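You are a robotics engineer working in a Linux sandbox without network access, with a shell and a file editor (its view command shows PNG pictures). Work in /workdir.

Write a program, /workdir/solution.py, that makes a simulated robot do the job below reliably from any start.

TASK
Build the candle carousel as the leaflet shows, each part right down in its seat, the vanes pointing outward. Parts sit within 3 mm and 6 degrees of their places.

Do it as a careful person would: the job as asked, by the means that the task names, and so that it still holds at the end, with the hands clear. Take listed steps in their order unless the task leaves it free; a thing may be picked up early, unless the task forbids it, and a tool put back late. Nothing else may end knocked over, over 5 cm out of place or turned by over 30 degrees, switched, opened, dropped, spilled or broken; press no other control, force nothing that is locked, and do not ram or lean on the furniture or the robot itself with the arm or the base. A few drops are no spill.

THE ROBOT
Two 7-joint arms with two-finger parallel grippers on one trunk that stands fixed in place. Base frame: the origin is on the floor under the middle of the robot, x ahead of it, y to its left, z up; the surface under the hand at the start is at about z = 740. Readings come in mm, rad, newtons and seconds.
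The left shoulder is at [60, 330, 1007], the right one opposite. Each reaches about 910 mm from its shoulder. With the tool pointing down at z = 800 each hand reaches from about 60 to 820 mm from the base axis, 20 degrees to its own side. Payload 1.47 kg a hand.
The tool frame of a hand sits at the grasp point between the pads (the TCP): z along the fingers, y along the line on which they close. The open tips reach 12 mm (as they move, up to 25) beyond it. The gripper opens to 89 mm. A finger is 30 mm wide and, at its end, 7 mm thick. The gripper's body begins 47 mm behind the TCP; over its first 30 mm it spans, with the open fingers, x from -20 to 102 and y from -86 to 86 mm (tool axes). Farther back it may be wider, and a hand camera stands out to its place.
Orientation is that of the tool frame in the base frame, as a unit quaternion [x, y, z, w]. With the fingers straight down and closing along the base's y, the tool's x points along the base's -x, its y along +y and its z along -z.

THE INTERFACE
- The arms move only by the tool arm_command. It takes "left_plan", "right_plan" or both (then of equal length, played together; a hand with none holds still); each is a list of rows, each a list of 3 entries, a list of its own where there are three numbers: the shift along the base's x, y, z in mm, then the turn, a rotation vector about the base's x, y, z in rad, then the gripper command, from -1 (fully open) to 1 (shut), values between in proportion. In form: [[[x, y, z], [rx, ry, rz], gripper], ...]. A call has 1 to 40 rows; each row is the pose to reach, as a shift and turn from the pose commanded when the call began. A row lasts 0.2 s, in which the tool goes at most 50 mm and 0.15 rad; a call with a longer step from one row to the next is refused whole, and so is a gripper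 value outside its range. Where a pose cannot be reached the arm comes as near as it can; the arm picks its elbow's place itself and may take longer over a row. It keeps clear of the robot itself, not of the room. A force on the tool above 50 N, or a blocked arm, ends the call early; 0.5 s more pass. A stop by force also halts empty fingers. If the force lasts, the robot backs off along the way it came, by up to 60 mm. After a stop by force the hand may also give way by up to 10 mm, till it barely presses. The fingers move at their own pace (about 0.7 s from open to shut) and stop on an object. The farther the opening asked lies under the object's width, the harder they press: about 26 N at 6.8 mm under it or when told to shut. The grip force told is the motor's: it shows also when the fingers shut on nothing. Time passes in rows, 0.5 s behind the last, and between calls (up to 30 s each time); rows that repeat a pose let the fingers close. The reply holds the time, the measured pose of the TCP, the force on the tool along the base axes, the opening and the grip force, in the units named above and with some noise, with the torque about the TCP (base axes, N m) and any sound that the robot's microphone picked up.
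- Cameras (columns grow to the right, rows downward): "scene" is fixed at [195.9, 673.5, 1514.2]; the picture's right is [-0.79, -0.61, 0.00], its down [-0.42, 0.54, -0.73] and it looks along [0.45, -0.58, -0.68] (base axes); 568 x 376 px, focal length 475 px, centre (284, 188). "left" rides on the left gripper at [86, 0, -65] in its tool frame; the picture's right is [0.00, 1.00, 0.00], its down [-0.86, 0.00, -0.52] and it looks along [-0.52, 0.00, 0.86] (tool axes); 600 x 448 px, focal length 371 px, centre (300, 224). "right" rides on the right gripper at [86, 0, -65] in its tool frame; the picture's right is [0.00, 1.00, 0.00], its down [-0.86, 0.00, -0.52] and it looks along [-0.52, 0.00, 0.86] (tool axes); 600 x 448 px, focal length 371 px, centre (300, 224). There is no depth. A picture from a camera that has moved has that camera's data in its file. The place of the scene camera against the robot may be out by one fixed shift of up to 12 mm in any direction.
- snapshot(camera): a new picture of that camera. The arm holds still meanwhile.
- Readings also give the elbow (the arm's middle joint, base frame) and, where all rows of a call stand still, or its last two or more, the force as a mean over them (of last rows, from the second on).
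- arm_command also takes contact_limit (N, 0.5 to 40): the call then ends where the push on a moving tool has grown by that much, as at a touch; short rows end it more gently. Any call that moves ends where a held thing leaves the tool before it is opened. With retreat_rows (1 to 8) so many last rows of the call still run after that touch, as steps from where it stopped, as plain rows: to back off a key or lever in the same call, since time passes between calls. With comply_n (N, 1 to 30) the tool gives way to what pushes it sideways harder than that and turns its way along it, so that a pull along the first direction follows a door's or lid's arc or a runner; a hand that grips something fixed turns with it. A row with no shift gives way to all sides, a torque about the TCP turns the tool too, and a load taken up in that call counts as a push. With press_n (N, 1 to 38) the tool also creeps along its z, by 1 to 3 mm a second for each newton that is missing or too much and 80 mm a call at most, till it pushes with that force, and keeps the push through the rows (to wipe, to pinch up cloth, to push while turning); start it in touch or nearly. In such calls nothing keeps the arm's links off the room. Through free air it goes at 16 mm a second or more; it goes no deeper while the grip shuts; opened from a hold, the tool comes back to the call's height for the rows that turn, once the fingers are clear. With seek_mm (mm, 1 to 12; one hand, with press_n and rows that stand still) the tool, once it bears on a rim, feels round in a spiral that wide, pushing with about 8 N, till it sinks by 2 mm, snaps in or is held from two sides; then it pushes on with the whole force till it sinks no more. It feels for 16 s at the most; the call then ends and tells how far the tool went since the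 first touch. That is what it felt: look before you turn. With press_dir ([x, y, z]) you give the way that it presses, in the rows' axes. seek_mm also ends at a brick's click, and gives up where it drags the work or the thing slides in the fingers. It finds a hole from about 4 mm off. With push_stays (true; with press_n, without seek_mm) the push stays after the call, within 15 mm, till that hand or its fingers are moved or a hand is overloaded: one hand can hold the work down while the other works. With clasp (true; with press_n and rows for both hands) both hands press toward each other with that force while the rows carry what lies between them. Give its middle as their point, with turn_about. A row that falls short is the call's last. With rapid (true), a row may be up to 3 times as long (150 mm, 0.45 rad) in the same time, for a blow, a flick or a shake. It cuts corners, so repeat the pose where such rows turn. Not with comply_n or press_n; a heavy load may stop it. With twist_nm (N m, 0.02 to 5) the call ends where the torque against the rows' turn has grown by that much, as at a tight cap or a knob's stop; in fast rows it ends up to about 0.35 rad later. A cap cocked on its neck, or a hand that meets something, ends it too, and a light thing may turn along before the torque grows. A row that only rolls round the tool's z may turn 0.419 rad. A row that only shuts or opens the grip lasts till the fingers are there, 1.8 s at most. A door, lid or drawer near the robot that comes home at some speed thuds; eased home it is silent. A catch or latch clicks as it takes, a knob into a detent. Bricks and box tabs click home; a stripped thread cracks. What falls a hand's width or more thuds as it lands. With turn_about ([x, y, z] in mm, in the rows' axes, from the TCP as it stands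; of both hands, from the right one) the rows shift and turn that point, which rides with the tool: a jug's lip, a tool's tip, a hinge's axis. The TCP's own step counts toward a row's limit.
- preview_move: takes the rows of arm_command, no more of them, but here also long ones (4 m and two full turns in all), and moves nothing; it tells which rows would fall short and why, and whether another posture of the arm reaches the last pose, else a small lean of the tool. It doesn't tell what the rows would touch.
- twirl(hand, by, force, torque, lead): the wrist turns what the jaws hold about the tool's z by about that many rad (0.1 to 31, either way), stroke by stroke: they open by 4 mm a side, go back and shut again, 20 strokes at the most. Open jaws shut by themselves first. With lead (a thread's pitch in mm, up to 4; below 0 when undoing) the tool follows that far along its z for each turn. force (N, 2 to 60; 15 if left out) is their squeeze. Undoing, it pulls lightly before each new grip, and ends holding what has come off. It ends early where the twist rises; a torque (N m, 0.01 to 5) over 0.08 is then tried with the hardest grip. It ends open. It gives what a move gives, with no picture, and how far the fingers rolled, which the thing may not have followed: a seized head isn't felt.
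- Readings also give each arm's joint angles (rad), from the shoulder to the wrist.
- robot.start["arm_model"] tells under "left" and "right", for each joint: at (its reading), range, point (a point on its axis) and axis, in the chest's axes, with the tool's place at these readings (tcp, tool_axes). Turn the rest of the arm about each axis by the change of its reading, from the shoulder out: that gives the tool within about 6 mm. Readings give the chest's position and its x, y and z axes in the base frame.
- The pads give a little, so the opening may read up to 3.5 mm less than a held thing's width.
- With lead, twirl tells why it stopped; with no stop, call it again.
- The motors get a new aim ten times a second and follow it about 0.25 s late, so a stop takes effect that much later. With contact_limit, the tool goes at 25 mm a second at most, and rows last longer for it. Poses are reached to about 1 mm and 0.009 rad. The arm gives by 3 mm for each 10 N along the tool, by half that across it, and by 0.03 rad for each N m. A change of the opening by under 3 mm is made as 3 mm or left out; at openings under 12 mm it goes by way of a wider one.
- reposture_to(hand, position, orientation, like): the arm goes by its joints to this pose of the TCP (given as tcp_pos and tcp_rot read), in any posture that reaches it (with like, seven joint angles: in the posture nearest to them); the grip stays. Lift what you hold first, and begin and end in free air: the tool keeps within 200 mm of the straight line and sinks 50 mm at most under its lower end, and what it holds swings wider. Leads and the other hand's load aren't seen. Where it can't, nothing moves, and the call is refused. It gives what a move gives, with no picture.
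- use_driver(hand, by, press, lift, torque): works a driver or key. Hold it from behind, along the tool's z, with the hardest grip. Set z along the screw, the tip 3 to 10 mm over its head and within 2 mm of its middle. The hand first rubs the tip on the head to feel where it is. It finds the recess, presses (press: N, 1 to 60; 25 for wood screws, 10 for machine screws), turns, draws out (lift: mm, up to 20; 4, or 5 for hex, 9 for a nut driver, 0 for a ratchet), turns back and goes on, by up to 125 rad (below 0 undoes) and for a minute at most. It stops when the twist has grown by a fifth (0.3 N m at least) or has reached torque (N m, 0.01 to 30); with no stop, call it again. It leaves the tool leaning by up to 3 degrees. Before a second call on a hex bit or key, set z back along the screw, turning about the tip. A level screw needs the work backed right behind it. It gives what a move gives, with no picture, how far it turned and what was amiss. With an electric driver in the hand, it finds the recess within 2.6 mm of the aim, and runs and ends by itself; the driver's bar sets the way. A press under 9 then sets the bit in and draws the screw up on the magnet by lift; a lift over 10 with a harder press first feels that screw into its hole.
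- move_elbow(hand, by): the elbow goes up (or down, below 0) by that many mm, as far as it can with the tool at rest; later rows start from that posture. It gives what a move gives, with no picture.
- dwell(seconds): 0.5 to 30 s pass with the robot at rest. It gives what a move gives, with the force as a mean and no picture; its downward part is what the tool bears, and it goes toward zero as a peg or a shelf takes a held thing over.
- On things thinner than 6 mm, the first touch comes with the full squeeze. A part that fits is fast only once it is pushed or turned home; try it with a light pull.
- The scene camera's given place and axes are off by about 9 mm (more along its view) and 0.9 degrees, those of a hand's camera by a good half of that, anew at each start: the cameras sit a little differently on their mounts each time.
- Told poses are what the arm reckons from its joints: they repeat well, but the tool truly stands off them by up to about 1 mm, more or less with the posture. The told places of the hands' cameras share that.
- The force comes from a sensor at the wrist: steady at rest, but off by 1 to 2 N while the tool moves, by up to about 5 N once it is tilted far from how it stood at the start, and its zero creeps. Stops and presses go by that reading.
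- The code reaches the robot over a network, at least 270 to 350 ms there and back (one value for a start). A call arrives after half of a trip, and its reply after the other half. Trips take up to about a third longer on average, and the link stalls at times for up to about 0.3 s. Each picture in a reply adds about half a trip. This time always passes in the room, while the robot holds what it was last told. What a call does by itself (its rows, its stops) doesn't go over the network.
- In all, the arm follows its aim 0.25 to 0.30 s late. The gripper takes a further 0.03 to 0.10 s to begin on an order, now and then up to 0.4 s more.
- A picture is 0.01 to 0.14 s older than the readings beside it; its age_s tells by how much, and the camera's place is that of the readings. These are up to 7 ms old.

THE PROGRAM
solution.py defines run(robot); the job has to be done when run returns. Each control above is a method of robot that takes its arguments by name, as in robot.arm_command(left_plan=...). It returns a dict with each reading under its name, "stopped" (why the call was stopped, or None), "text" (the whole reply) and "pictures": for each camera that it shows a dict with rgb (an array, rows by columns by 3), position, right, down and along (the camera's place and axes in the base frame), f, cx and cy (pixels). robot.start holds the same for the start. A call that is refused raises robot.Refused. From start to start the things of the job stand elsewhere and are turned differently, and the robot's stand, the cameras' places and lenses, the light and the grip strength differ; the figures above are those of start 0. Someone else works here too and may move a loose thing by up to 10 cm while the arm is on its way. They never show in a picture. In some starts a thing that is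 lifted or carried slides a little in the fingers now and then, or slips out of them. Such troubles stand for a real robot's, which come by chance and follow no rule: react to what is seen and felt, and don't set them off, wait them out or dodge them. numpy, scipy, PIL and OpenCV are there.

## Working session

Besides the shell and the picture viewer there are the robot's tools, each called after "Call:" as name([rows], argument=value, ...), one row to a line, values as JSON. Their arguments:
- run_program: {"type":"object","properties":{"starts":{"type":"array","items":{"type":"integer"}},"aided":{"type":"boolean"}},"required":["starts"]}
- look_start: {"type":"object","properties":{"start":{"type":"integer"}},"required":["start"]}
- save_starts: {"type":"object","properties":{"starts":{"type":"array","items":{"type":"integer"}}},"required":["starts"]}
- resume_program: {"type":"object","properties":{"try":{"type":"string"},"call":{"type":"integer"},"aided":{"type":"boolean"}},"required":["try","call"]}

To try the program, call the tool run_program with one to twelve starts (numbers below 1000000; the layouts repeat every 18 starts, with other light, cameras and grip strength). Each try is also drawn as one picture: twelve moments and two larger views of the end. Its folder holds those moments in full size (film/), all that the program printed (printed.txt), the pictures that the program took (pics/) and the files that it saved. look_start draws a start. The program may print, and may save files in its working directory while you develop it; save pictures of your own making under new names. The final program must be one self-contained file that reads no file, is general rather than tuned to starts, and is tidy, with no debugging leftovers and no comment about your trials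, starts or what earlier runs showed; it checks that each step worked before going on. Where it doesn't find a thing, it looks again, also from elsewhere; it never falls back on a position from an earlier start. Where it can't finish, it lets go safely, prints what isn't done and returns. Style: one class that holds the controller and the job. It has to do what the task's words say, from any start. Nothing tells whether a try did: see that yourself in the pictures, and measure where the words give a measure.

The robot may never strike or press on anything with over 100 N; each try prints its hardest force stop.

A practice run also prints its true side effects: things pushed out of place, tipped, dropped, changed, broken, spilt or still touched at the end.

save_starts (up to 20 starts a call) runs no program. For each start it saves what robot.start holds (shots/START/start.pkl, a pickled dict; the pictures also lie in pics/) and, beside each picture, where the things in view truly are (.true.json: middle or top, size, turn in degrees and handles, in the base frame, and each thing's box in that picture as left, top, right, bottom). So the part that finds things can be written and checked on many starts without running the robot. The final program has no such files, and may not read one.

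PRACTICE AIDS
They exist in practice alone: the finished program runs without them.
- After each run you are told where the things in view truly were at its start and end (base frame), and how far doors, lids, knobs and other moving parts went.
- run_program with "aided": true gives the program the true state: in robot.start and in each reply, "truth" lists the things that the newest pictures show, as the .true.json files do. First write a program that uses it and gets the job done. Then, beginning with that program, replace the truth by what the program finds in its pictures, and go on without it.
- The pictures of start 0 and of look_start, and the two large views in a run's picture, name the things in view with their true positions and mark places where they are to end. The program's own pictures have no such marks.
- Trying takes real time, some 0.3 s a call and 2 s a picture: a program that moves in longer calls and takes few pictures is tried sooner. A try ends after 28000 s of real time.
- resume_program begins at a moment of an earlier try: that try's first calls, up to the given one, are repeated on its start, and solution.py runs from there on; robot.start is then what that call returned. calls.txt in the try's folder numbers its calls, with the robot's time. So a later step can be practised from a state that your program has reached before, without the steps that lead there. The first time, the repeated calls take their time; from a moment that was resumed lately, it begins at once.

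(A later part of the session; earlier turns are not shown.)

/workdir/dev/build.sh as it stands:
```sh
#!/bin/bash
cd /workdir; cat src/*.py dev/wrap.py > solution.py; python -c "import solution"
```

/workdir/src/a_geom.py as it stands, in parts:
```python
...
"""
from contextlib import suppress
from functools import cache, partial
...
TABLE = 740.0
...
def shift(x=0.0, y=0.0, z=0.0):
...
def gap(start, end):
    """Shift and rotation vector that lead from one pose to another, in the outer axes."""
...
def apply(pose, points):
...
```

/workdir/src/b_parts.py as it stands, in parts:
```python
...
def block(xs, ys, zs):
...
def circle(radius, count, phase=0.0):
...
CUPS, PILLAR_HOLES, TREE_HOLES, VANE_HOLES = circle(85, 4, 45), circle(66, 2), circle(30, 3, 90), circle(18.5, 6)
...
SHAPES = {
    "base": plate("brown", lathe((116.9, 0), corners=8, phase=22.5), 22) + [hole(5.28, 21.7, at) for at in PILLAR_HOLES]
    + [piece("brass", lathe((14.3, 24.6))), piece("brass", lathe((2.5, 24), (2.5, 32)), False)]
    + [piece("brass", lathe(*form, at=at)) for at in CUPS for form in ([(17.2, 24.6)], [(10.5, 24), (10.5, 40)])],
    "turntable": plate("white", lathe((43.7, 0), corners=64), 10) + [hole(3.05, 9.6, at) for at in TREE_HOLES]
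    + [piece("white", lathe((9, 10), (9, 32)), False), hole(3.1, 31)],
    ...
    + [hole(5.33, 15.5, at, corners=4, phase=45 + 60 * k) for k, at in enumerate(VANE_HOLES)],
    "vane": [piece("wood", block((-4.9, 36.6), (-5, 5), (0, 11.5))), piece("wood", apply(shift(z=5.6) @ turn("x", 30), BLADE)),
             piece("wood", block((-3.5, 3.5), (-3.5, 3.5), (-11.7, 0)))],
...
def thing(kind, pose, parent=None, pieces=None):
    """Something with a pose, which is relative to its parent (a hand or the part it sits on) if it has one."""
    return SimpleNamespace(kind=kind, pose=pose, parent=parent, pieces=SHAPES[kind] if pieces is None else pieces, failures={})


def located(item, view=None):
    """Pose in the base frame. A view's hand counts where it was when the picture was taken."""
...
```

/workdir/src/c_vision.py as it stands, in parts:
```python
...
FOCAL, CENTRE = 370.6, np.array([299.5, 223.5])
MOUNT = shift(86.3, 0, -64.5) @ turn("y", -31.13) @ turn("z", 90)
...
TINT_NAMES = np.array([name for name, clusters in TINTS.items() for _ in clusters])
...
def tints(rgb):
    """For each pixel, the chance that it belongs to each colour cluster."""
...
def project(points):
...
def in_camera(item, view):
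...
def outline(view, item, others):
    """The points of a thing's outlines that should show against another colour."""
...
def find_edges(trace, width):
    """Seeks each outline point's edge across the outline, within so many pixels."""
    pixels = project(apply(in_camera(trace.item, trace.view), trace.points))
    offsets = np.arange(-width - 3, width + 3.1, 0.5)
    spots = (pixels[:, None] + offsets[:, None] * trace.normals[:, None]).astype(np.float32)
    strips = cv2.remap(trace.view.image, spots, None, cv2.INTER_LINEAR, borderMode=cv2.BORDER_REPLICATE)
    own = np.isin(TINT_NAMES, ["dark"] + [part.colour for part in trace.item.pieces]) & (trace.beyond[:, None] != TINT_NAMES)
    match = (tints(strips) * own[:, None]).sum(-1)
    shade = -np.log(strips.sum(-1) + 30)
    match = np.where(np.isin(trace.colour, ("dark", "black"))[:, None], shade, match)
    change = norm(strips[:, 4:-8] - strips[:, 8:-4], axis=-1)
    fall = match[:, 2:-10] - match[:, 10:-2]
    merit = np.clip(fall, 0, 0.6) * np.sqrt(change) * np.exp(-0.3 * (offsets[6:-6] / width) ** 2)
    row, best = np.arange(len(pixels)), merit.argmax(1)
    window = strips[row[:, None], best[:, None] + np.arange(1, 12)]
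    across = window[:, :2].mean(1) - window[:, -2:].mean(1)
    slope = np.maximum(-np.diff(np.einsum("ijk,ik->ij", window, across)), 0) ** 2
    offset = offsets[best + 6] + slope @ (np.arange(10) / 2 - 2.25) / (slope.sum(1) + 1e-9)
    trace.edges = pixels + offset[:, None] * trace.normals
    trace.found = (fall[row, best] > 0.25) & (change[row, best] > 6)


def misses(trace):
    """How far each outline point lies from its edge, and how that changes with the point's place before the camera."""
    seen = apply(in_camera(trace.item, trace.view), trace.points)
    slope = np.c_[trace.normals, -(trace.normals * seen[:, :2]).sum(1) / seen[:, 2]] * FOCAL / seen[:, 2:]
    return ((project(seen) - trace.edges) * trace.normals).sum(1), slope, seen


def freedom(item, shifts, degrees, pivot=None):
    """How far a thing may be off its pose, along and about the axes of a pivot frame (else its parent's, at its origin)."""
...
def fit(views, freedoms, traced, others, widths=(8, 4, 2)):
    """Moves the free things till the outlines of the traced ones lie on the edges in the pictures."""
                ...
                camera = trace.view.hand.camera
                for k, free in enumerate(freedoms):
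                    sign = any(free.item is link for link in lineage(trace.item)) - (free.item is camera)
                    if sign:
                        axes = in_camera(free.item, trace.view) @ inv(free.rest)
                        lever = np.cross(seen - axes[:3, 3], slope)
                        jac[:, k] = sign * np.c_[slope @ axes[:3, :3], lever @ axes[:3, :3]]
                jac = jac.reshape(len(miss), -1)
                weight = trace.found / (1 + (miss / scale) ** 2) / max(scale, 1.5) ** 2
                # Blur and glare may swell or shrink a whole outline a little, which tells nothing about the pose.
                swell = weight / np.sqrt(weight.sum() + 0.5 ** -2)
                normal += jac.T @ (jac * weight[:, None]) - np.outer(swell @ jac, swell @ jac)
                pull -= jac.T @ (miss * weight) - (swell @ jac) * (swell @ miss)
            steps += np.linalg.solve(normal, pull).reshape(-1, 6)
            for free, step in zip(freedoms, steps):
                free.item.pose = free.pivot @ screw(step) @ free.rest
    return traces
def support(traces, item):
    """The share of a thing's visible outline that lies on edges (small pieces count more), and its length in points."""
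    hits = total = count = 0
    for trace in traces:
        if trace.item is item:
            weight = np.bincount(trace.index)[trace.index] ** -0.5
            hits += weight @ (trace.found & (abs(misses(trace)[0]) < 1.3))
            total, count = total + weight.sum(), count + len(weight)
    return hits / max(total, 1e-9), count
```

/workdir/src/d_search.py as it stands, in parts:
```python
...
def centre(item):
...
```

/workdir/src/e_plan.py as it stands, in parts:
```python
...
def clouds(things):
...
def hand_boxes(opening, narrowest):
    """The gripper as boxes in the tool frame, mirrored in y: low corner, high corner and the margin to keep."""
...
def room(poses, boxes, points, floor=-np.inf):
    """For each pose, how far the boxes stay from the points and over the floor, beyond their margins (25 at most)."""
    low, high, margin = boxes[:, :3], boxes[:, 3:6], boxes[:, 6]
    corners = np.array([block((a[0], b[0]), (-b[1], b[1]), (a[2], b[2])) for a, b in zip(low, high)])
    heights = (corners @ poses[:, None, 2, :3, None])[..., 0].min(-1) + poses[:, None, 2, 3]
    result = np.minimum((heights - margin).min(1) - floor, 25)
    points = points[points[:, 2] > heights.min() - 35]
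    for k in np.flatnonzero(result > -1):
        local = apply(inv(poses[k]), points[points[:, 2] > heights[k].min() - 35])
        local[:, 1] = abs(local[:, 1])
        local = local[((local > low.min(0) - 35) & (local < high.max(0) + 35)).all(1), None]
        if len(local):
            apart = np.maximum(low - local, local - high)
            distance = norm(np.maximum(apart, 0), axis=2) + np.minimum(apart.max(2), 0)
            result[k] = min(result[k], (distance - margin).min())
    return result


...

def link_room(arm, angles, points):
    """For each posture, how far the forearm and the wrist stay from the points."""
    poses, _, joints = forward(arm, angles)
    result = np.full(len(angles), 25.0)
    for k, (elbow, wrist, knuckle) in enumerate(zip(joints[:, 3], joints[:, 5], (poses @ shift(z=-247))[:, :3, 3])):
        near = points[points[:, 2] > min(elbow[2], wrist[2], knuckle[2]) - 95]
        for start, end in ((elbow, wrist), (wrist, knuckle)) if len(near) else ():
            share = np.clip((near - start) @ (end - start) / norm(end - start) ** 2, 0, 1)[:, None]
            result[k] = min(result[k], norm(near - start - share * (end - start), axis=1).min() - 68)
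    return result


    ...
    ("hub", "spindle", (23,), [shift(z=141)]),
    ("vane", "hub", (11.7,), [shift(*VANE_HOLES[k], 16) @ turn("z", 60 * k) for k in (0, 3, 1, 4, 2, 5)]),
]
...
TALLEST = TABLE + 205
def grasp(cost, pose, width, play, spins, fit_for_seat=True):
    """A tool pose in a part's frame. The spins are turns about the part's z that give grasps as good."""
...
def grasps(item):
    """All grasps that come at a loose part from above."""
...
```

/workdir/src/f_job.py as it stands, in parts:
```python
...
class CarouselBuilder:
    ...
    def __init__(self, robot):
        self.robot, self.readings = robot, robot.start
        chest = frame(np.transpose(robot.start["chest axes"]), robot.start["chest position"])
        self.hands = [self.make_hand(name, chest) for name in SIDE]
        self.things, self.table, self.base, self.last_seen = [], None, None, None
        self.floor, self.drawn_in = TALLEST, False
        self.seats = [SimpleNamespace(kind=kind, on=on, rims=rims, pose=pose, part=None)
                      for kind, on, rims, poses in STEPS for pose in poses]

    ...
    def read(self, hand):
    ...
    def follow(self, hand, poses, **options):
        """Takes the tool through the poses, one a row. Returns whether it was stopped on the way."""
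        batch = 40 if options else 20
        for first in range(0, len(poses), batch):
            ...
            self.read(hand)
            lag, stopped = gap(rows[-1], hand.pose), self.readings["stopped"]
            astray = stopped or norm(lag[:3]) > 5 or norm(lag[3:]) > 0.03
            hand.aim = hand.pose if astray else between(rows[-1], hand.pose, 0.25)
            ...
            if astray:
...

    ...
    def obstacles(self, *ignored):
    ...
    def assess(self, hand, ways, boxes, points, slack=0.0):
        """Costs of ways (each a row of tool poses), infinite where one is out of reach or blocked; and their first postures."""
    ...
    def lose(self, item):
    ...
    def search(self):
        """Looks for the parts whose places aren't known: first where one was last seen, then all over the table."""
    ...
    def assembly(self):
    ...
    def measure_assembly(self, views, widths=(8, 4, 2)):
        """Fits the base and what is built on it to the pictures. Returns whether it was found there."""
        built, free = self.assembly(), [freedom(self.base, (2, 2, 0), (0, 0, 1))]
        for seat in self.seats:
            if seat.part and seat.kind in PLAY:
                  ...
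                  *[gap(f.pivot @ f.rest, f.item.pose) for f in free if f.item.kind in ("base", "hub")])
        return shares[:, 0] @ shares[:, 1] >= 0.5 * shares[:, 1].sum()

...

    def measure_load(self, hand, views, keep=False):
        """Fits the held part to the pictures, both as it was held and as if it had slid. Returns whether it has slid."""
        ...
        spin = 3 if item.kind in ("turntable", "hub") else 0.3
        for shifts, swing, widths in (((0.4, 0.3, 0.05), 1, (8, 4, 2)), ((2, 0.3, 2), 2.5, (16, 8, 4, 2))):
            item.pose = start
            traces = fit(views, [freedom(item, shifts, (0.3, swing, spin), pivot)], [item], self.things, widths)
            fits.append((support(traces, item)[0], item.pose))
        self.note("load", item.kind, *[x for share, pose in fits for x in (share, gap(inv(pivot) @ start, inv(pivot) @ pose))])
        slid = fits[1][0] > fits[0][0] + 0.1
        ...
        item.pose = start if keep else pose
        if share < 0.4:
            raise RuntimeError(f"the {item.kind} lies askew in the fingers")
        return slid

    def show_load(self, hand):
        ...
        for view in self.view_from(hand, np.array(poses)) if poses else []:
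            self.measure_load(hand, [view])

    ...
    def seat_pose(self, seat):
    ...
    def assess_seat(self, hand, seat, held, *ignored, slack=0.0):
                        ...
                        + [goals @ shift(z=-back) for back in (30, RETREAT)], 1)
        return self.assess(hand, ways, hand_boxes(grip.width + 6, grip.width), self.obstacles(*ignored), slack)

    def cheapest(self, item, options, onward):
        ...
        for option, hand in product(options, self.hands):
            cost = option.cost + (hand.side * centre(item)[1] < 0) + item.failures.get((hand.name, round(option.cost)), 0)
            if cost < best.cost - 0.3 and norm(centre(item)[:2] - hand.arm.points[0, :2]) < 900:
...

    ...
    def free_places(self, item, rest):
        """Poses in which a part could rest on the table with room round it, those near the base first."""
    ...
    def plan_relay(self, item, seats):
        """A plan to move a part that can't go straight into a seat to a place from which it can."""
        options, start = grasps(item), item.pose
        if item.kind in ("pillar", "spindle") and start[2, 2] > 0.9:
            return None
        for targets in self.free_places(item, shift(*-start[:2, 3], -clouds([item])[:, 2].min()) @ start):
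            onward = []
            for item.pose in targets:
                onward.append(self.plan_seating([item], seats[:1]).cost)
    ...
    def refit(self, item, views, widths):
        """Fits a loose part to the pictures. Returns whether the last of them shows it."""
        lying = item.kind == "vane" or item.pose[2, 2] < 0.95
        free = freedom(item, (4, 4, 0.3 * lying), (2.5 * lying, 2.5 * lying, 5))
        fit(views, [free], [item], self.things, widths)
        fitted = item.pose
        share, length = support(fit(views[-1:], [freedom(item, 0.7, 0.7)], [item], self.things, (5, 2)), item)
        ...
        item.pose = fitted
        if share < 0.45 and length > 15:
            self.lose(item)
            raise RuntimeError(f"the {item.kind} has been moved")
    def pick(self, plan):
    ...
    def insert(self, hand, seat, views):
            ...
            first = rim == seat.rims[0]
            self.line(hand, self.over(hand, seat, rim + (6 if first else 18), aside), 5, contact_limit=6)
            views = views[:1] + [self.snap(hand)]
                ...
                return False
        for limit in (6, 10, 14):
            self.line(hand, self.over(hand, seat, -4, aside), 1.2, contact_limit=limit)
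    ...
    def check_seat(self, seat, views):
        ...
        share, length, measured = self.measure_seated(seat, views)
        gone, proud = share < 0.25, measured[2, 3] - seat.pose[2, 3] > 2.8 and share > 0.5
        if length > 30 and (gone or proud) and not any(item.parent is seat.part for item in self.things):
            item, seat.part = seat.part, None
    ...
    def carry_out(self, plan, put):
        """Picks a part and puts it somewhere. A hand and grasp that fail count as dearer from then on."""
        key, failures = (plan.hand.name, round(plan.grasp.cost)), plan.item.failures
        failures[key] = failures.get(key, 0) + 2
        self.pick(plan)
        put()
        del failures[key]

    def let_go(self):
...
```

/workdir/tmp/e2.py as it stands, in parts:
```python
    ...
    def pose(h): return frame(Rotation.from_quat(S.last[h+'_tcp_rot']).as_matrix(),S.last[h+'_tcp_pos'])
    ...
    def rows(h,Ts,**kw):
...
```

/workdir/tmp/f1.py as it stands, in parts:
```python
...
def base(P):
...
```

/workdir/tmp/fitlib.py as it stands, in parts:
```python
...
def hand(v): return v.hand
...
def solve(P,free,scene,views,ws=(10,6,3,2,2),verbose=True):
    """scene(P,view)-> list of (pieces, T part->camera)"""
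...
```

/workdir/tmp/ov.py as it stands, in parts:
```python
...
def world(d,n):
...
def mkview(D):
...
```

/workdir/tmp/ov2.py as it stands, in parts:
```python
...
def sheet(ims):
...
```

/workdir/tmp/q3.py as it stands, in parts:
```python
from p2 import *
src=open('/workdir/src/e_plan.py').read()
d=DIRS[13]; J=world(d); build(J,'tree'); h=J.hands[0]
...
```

```bash
cd /workdir/tmp; cat > h3.py <<'E'
"""residual regression per piece: python h3.py kind maxdepth"""
from ov import *
import collections
kind=sys.argv[1]; far=float(sys.argv[2]); rows=collections.defaultdict(list); zs=[]
for d in sorted(glob.glob('/workdir/runs/014_*')+glob.glob('/workdir/runs/012_start[59]')+glob.glob('/workdir/runs/012_start17')):
    N=len(glob.glob(d+'/v*.pkl'))
    for n in range(20,N,int(sys.argv[3])):
        D=world(d,n); v=mkview(D); T=[thing(k,p) for k,p,h in D['things']]
        for t,(k,p,h) in zip(T,D['things']):
            if t.kind!=kind or not 40<in_camera(t,v)[2,3]<far: continue
            if kind=='vane' and (h or p[2,3]<900): continue
            if len(outline(v,t,T).points)<120: continue
            f=freedom(t,(1.5,1.5,0.7),(0.2,0.2,1) if kind!='vane' else (3,3,3))
            tr=fit([v],[f],[t],T,(8,5,4))[0]
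            miss,slope,seen=misses(tr); R=in_camera(t,v)[:3,:3]; g=slope@R; zs.append(gap(p,t.pose))
            if (tr.found&(abs(miss)<3)).mean()<0.6: continue
            for i in np.flatnonzero(tr.found):
                P=t.pieces[tr.index[i]].points; c=P[:,:2].mean(0); q=tr.points[i]; rad=(q[:2]-c)/norm(q[:2]-c); s=norm(g[i])
                zz=np.unique(P[:,2].round(1)); ring=zz[abs(zz-q[2]).argmin()] if abs(zz-q[2]).min()<0.3 else -1
                key=(t.pieces[tr.index[i]].colour,round(norm(P[0,:2]-c),1),ring) if kind!='vane' else (tr.index[i],round(q[0]/20)*20*(tr.index[i]==1),np.sign(q[1]),ring if tr.index[i]!=1 else 0)
                rows[key].append((g[i,:2]@rad/s,g[i,2]/s,-miss[i]/s))
print(len(zs),np.mean(zs,0),np.std(zs,0))
for key in sorted(rows):
    A=np.array(rows[key])
    if len(A)<60: continue
    w=np.ones(len(A))
    for _ in range(8):
        x=np.linalg.solve(A[:,:2].T@(A[:,:2]*w[:,None])+np.eye(2)*len(A)*0.002,A[:,:2].T@(A[:,2]*w)); r=A[:,2]-A[:,:2]@x; w=1/(1+(r/0.3)**2)
    print(*[float(k) if not isinstance(k,str) else k for k in key],'n',len(A),'mean %.2f'%np.median(A[:,2]),'dr,dz',x,'mad %.2f'%np.median(abs(r)))
E
export OMP_NUM_THREADS=1; (python h3.py base 170 3 > o1.txt &  python h3.py vane 220 1 > o2.txt; wait); cat o1.txt o2.txt
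```

```text
45 [ 0.03  0.13 -0.77  0.    0.   -0.  ] [0.38 0.49 0.52 0.   0.   0.  ]
brass 10.5 -1.0 n 204 mean -0.59 dr,dz [-0.61  0.  ] mad 0.11
brass 10.5 40.0 n 2058 mean -0.67 dr,dz [-0.87  0.03] mad 0.19
brass 17.2 24.6 n 7332 mean -0.02 dr,dz [-0.02  0.04] mad 0.04
brown 116.9 22.0 n 3131 mean 0.01 dr,dz [-0.06  0.1 ] mad 0.05
dark 5.3 21.7 n 1409 mean -0.05 dr,dz [-0.03 -0.15] mad 0.11
128 [-0.19 -0.18  0.25 -0.    0.   -0.  ] [0.98 0.98 0.34 0.03 0.03 0.01]
0.0 0.0 -1.0 -1.0 n 219 mean -0.09 dr,dz [-0.12 -0.02] mad 0.12
0.0 0.0 -1.0 0.0 n 1451 mean -0.13 dr,dz [-0.08  0.23] mad 0.06
0.0 0.0 -1.0 11.5 n 2857 mean -0.08 dr,dz [-0.01 -0.22] mad 0.07
0.0 0.0 1.0 -1.0 n 260 mean -0.16 dr,dz [-0.17  0.02] mad 0.10
0.0 0.0 1.0 0.0 n 1950 mean -0.10 dr,dz [-0.03  0.19] mad 0.06
0.0 0.0 1.0 11.5 n 2422 mean -0.05 dr,dz [ 0.01 -0.27] mad 0.07
1.0 40.0 -1.0 0.0 n 1747 mean -0.05 dr,dz [-0.17  0.17] mad 0.08
1.0 40.0 1.0 0.0 n 2091 mean -0.09 dr,dz [-0.18  0.  ] mad 0.07
1.0 60.0 -1.0 0.0 n 1786 mean -0.05 dr,dz [-0.07  0.01] mad 0.07
1.0 60.0 1.0 0.0 n 1966 mean -0.07 dr,dz [-0.08  0.02] mad 0.06
1.0 80.0 -1.0 0.0 n 1547 mean -0.05 dr,dz [-0.02 -0.1 ] mad 0.08
1.0 80.0 1.0 0.0 n 1391 mean -0.04 dr,dz [-0.03  0.04] mad 0.07
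1.0 100.0 -1.0 0.0 n 1284 mean -0.07 dr,dz [-0.03 -0.15] mad 0.08
1.0 100.0 1.0 0.0 n 1027 mean -0.03 dr,dz [-0.   -0.09] mad 0.08
```

```bash
cd /workdir; cat > tmp/ed.py <<'E'
def sub(path,*pairs):
    p='/workdir/src/'+path if '/' not in path else path; s=open(p).read()
    for a,b in zip(pairs[::2],pairs[1::2]):
        assert s.count(a)==1,(s.count(a),a)
        s=s.replace(a,b)
    open(p,'w').write(s)
E
cd tmp; python - <<'E'
from ed import sub
sub('b_parts.py','[(10.5, 24), (10.5, 40)]','[(9.7, 24), (9.7, 40)]',
    'block((-4.9, 36.6), (-5, 5), (0, 11.5))','block((-4.9, 36.6), (-5, 5), (0, 11.2))',
    'pieces=SHAPES[kind] if pieces is None else pieces, failures={})','pieces=SHAPES[kind] if pieces is None else pieces)')
sub('c_vision.py','''    pixels = project(apply(in_camera(trace.item, trace.view), trace.points))
    offsets = np.arange(-width - 3, width + 3.1, 0.5)
''','''    seen = apply(in_camera(trace.item, trace.view), trace.points)
    trace.slack = np.clip(0.65 * FOCAL / np.median(seen[:, 2]), 1.3, 3) if trace.item.kind != "fingers" else 1.3
    pixels, width = project(seen), max(width, round(trace.slack + 0.7))
    offsets = np.arange(-width - 3, width + 3.1, 0.5)
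''','''    own = np.isin(TINT_NAMES, ["dark"] + [part.colour for part in trace.item.pieces]) & (trace.beyond[:, None] != TINT_NAMES)
''','''    mirrored = ["brown", "wood"] * (trace.item.kind == "spindle")
    own = np.isin(TINT_NAMES, ["dark"] + mirrored + [part.colour for part in trace.item.pieces]) & (trace.beyond[:, None] != TINT_NAMES)
''','weight = trace.found / (1 + (miss / scale) ** 2) / max(scale, 1.5) ** 2','weight = trace.found / (1 + (miss / max(scale, trace.slack / 2.6)) ** 2) / max(scale, 1.5) ** 2',
'(abs(misses(trace)[0]) < 1.3))','(abs(misses(trace)[0]) < trace.slack))')
E
sed -i 's/<1.3)$/<tr.slack)/' ov2.py
cat > s1.py <<'E'
"""replays the spindle's refit and in-hand measurement"""
from ov import *
import re
from slides import calls
class Job(CarouselBuilder):
    def __init__(s): s.hands=[]
    def note(s,*w): print('     ',*[(np.r_[x[:3],np.degrees(x[3:])] if isinstance(x,np.ndarray) and x.shape==(6,) else round(x,2) if isinstance(x,float) else x) for x in w])
for d in sorted(sum((glob.glob('/workdir/runs/'+a) for a in sys.argv[1:]),[])):
    log=open(d+'/log.txt').read(); m=re.search(r'p(\d+) c\d+ PLAN spindle',log)
    if not m: continue
    n=int(m.group(1)); print(d[-12:],n); J=Job(); D=world(d,n+1); J.things=[thing(k,p) for k,p,h in D['things']]; it=[t for t in J.things if t.kind=='spindle'][0]
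    V=[]
    for k,w in ((1,(14,7,3,2)),(2,(7,3,2)),(3,(7,3,2))):
        D=world(d,n+k)
        if k>1 and norm(D['tool'][:3,3]-V[-1].tool[:3,3])>70: break
        V.append(mkview(D))
        try: J.refit(it,V,w)
        except RuntimeError as e: print(e); J.things.append(it)
    D=world(d,n+4)
    if not any(h for k,p,h in D['things']): continue
    v=mkview(D); H=v.hand; H.opening=D['opening']; H.load=it; it.pose=inv(V[-1].tool)@it.pose; it.parent=H
    for k in (4,5,6):
        D=world(d,n+k); v.tool=H.pose=D['tool']; v.image=D['image'].astype(np.float32)
        J.measure_load(H,[v],keep=k>4)
        t=[t for t in D['truth'] if 'spindle' in t['name']]
        if t: print('   off',np.array(t[0]['centre'])-centre(it),'tilt',t[0]['tilt'],np.degrees(np.arccos(located(it)[2,2])).round(1))
E
python - <<'E'
from ed import sub
sub('f_job.py','''        lying = item.kind == "vane" or item.pose[2, 2] < 0.95
        free = freedom(item, (4, 4, 0.3 * lying), (2.5 * lying, 2.5 * lying, 5))
''','''        lying = item.kind == "vane" or item.pose[2, 2] < 0.95
        lean = 2.5 if lying else 0.7 * (item.kind == "spindle")
        free = freedom(item, (4, 4, 0.3 * lying), (lean, lean, 5))
''','if share < 0.45 and length > 15:\n            self.lose(item)','if share < 0.3 and length > 15:\n            self.lose(item)')
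E
OMP_NUM_THREADS=1 python s1.py '014_start5[479]' '014_start64' '014_start70' | cut -c1-150
```

```text
/014_start54 87
      refit spindle 1.0 33 [-0.42  0.03  0.    0.03  0.08 -0.27] [-0.04  0.01  0.01]
      refit spindle 0.73 66 [-0.32  1.35 -0.    0.68  0.15 -0.36] [-0.06  0.24  0.03]
/014_start57 88
      refit spindle 0.87 67 [-0.01  1.96 -0.    0.92  0.03 -0.21] [-0.04  0.21 -0.01]
      refit spindle 0.97 121 [-1.7   0.41 -0.    0.29  0.73  0.17] [-0.27  0.05 -0.03]
      refit spindle 0.98 161 [-0.35  0.33 -0.    0.11  0.37 -0.78] [-0.39  0.18 -0.43]
      load spindle 0.81 [-1.55  0.55 -0.02 -0.   -0.82 -0.01] 0.8 [-0.12  0.44  1.21  0.05  0.16 -0.01]
   off [ 1.4   0.22 -0.68] tilt 1 2.6
      load spindle 0.95 [-1.61  0.01 -0.01  0.01 -0.69  0.  ] 0.91 [-2.68  0.06  0.45 -0.01 -1.   -0.  ]
   off [ 0.15 -0.35 -0.04] tilt 3 2.0
      load spindle 0.95 [-1.88  0.21 -0.01 -0.07 -0.81 -0.  ] 0.92 [-3.12  0.27  0.49 -0.09 -1.17 -0.  ]
   off [ 0.45 -0.14 -0.54] tilt 3 2.0
/014_start59 74
      refit spindle 0.82 84 [-0.27  0.71  0.    0.04  0.03 -0.06] [-0.01  0.03  0.06]
      refit spindle 0.89 140 [-0.23  1.26  0.    0.44  0.25 -0.59] [-0.01  0.18  0.08]
      refit spindle 0.97 182 [-0.81  1.49 -0.    0.72  0.4  -0.66] [-0.11  0.25 -0.08]
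      load spindle 0.95 [-0.04  0.11  0.01 -0.17 -0.16 -0.  ] 0.97 [-0.2   0.11  0.38 -0.17 -0.08  0.  ]
   off [ 0.85  0.11 -0.96] tilt 1 1.4
      load spindle 0.93 [-2.16  0.16 -0.01 -0.07 -0.89  0.  ] 0.96 [-2.94  0.15  0.49 -0.06 -0.98 -0.  ]
   off [-0.01 -0.27 -0.36] tilt 1 0.8
      load spindle 0.96 [-2.76  0.13 -0.01 -0.06 -1.13 -0.  ] 0.96 [-4.21  0.13  0.23 -0.06 -1.61 -0.  ]
   off [-0.04  0.13 -0.46] tilt 1 0.8
/014_start64 83
      refit spindle 0.73 57 [0.41 0.44 0.   0.5  0.06 0.1 ] [-0.02  0.16  0.  ]
      refit spindle 0.77 42 [-0.57  0.48  0.    0.26  0.23  0.21] [-0.1  -0.05 -0.  ]
      refit spindle 0.56 39 [-0.97  0.46  0.    0.13  0.33  0.42] [-0.07  0.11  0.  ]
/014_start70 93
      refit spindle 0.52 47 [-0.09 -0.41 -0.    0.13  0.06  0.02] [-0.01  0.02 -0.03]
      refit spindle 0.9 88 [-0.69  3.06 -0.    1.    0.43 -0.18] [-0.18  0.04 -0.08]
```

```bash
cd /workdir/tmp; cat > s2.py <<'E'
from ov2 import *
ims=[]
for d,n in (('014_start57',92),('014_start57',95),('014_start57',96),('014_start57',99),('014_start59',78),('014_start64',0)):
    d='/workdir/runs/'+d
    if not n:
        import re; n=int(re.search(r'p(\d+) c\d+ load spindle',open(d+'/log.txt').read()).group(1))
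    D=world(d,n); v=mkview(D); T=[thing(k,p) for k,p,h in D['things']]; it=[t for t in T if t.kind=='spindle'][0]
    fit([v],[freedom(it,(1,1,0.05),(0.6,0.6,0),located(it)@shift(z=134))],[it],T,(12,6))
    tr=outline(v,it,T); find_edges(tr,8); c=project(in_camera(it,v)[:3,3]).astype(int); S=12
    im=cv2.resize(np.clip(v.image*1.4,0,255).astype(np.uint8),None,fx=S,fy=S,interpolation=cv2.INTER_NEAREST)
    for p,e,f in zip(project(apply(in_camera(it,v),tr.points)),tr.edges,tr.found):
        cv2.circle(im,tuple(int(x) for x in (p+0.5)*S),2,(0,255,255),-1); cv2.circle(im,tuple(int(x) for x in (e+0.5)*S),3,(0,255,0) if f else (255,0,255),-1)
    ims.append(im[(c[1]-12)*S:(c[1]+26)*S,(c[0]-10)*S:(c[0]+10)*S])
    print(n,*[TINT_NAMES[k][:3] for k in tints(v.image[c[1]-6:c[1]+14,c[0]]).argmax(-1)])
sheet(ims)
E
python s2.py
```

```text
92 tab tab tab bro bro bro bro bro bro woo woo woo woo woo woo woo woo woo woo woo
95 bro bro bra bro bro bra bra bra woo woo woo woo woo woo bra bra bra bra bra bra
96 bro bro bro bro bro bro bro bro bro bro bro bro bro woo woo woo woo woo woo woo
99 bro bro bro bro bro bro bro bro bro bro bro bro bro bro woo woo woo woo woo woo
78 tab tab tab tab pap bro bro bro woo woo woo woo woo woo woo woo woo woo woo woo
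91 tab tab tab pap pap pap pap bro bro bro bro bro bro bro bro bro bro bro bro bro
```

View /workdir/tmp/a.png

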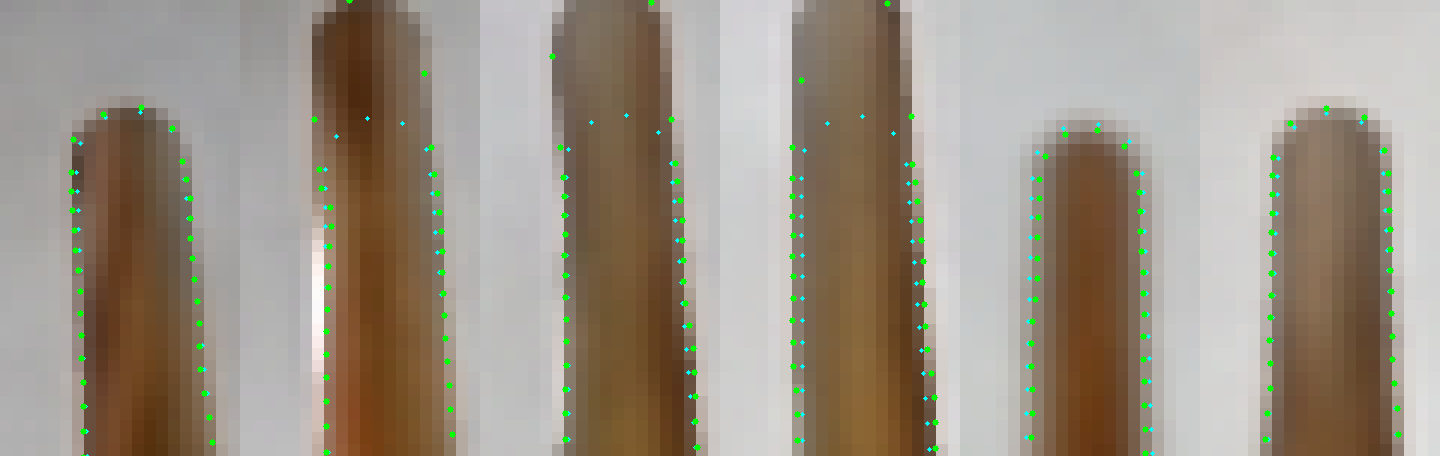

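```bash
cd /workdir/tmp; python - <<'E'
from ed import sub
sub('e_plan.py','''def link_room(arm, angles, points):''','''def distance(points, start, end):
    """How near the nearest point comes to a straight stretch."""
    share = np.clip((points - start) @ (end - start) / norm(end - start) ** 2, 0, 1)[:, None]
    return norm(points - start - share * (end - start), axis=1).min(initial=np.inf)


def link_room(arm, angles, points):''','''        for start, end in ((elbow, wrist), (wrist, knuckle)) if len(near) else ():
            share = np.clip((near - start) @ (end - start) / norm(end - start) ** 2, 0, 1)[:, None]
            result[k] = min(result[k], norm(near - start - share * (end - start), axis=1).min() - 68)
''','''        result[k] = min(25, distance(near, elbow, wrist) - 68, distance(near, wrist, knuckle) - 68)
''','''            distance = norm(np.maximum(apart, 0), axis=2) + np.minimum(apart.max(2), 0)
            result[k] = min(result[k], (distance - margin).min())''','''            result[k] = min(result[k], (norm(np.maximum(apart, 0), axis=2) + np.minimum(apart.max(2), 0) - margin).min())''',
'[shift(*VANE_HOLES[k], 16) @','[shift(*VANE_HOLES[k], 16.5) @','("vane", "hub", (11.7,)','("vane", "hub", (11.2,)')
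sub('f_job.py',
'self.floor, self.drawn_in = TALLEST, False','self.floor, self.drawn_in, self.failures = TALLEST, False, Counter()',
'astray = stopped or norm(lag[:3]) > 5 or','astray = stopped or norm(lag[:3]) > 9 or',
'''        built, free = self.assembly(), [freedom(self.base, (2, 2, 0), (0, 0, 1))]
''','''        self.base.pose = shift(z=TABLE - self.base.pose[2, 3]) @ self.base.pose
        built, free = self.assembly(), [freedom(self.base, (2, 2, 0.4), (0, 0, 1))]
''','>= 0.5 * shares[:, 1].sum()','>= 0.35 * shares[:, 1].sum()',
'def measure_load(self, hand, views, keep=False):','def measure_load(self, hand, views, keep=False, plain=False):',
'''        for shifts, swing, widths in (((0.4, 0.3, 0.05), 1, (8, 4, 2)), ((2, 0.3, 2), 2.5, (16, 8, 4, 2))):
            item.pose = start
            traces = fit(views, [freedom(item, shifts, (0.3, swing, spin), pivot)], [item], self.things, widths)
            fits.append((support(traces, item)[0], item.pose))
''','''        for shifts, wide in (((0.4, 0.3, 0.05), plain), ((2, 0.3, 2), True)):
            item.pose = start
            free = freedom(item, shifts, (0.3, 2.5 if wide else 1, spin), pivot)
            share, length = support(fit(views, [free], [item], self.things, (16,) * wide + (8, 4, 2)), item)
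            fits.append((share, item.pose))
''','if share < 0.4:\n','if share < 0.3 and length > 30:\n',
'self.measure_load(hand, [view])','self.measure_load(hand, [view], plain=True)',
'''        return self.assess(hand, ways, hand_boxes(grip.width + 6, grip.width), self.obstacles(*ignored), slack)
''','''        points, mouth = self.obstacles(*ignored), (self.seat_pose(seat) @ shift(z=seat.rims[0] + 20))[:3, 3]
        costs, angles = self.assess(hand, ways, hand_boxes(grip.width + 6, grip.width), points, slack)
        points = points[points[:, 2] > mouth[2] - 8]
        for k in np.flatnonzero(costs < np.inf):
            costs[k] += 4 * (distance(points, (ways[k, 2] @ MOUNT)[:3, 3], mouth) < 6)
        return costs, angles
''',
'item.failures.get((hand.name, round(option.cost)), 0)','self.failures[item.kind, hand.name, round(option.cost)]',
'''        key, failures = (plan.hand.name, round(plan.grasp.cost)), plan.item.failures
        failures[key] = failures.get(key, 0) + 2
        self.pick(plan)
        put()
        del failures[key]
''','''        key = plan.item.kind, plan.hand.name, round(plan.grasp.cost)
        self.failures[key] += 1
        self.pick(plan)
        put()
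        self.failures.clear()
''',
'rim + (6 if first else 18)','rim + (6 if first else 30)',
'for limit in (6, 10, 14):','for limit in (3, 7, 14):',
'gone, proud = share < 0.25, measured[2, 3] - seat.pose[2, 3] > 2.8 and share > 0.5','gone, proud = share < 0.2, measured[2, 3] - seat.pose[2, 3] > 3.3 and share > 0.5',
'if length > 30 and (gone','if length > 40 and (gone',
'''        options, start = grasps(item), item.pose
        if item.kind in ("pillar", "spindle") and start[2, 2] > 0.9:
            return None
        for targets in self.free_places(item, shift(*-start[:2, 3], -clouds([item])[:, 2].min()) @ start):
''','''        options, start = grasps(item), item.pose
        if item.kind in ("pillar", "spindle") and start[2, 2] > 0.9:
            return None
        rest = shift() if item.kind in ("tree", "candle") else shift(*-start[:2, 3], -clouds([item])[:, 2].min()) @ start
        for targets in self.free_places(item, rest):
''')
sub('a_geom.py','from contextlib import suppress','from collections import Counter\nfrom contextlib import suppress')
E
cd ..; dev/build.sh; cd tmp; OMP_NUM_THREADS=1 python p1.py 10 & OMP_NUM_THREADS=1 python p1.py 13; wait
```

```text
10 [617. -58.] 116s tu-r-0:0 tr-l8:2 tr-l-0:2 tr-l25:4 pi-l16:2 pi-l8:1 be-l8:2 sp-l16:3 ca-r-0:5 DRAGl:3[-38. -22.] ca-r-0:5 ca-r-8:1 none hu-l8:1 va-r-0:7 va-r8:6 va-r-25f:9 va-r-16:7 va-r8:5 RELAY[357. -43.]:8 va-r8f:6
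16 [616.   5.] 154s tu-l-0:0 tr-l-0:1 tr-l8:2 tr-l12:16 pi-l-0:0 pi-l8:1 be-l8:1 sp-l16:3 DRAGl:3[-43. -11.] ca-r55:9 ca-r-8:3 ca-r-8:2 ca-r-8:1 hu-l-0:0 va-r8f:7 va-r8:4 va-r8:6 va-r8f:8 va-l25:7 RELAY[414. -44.]:10 va-l-8:5
```

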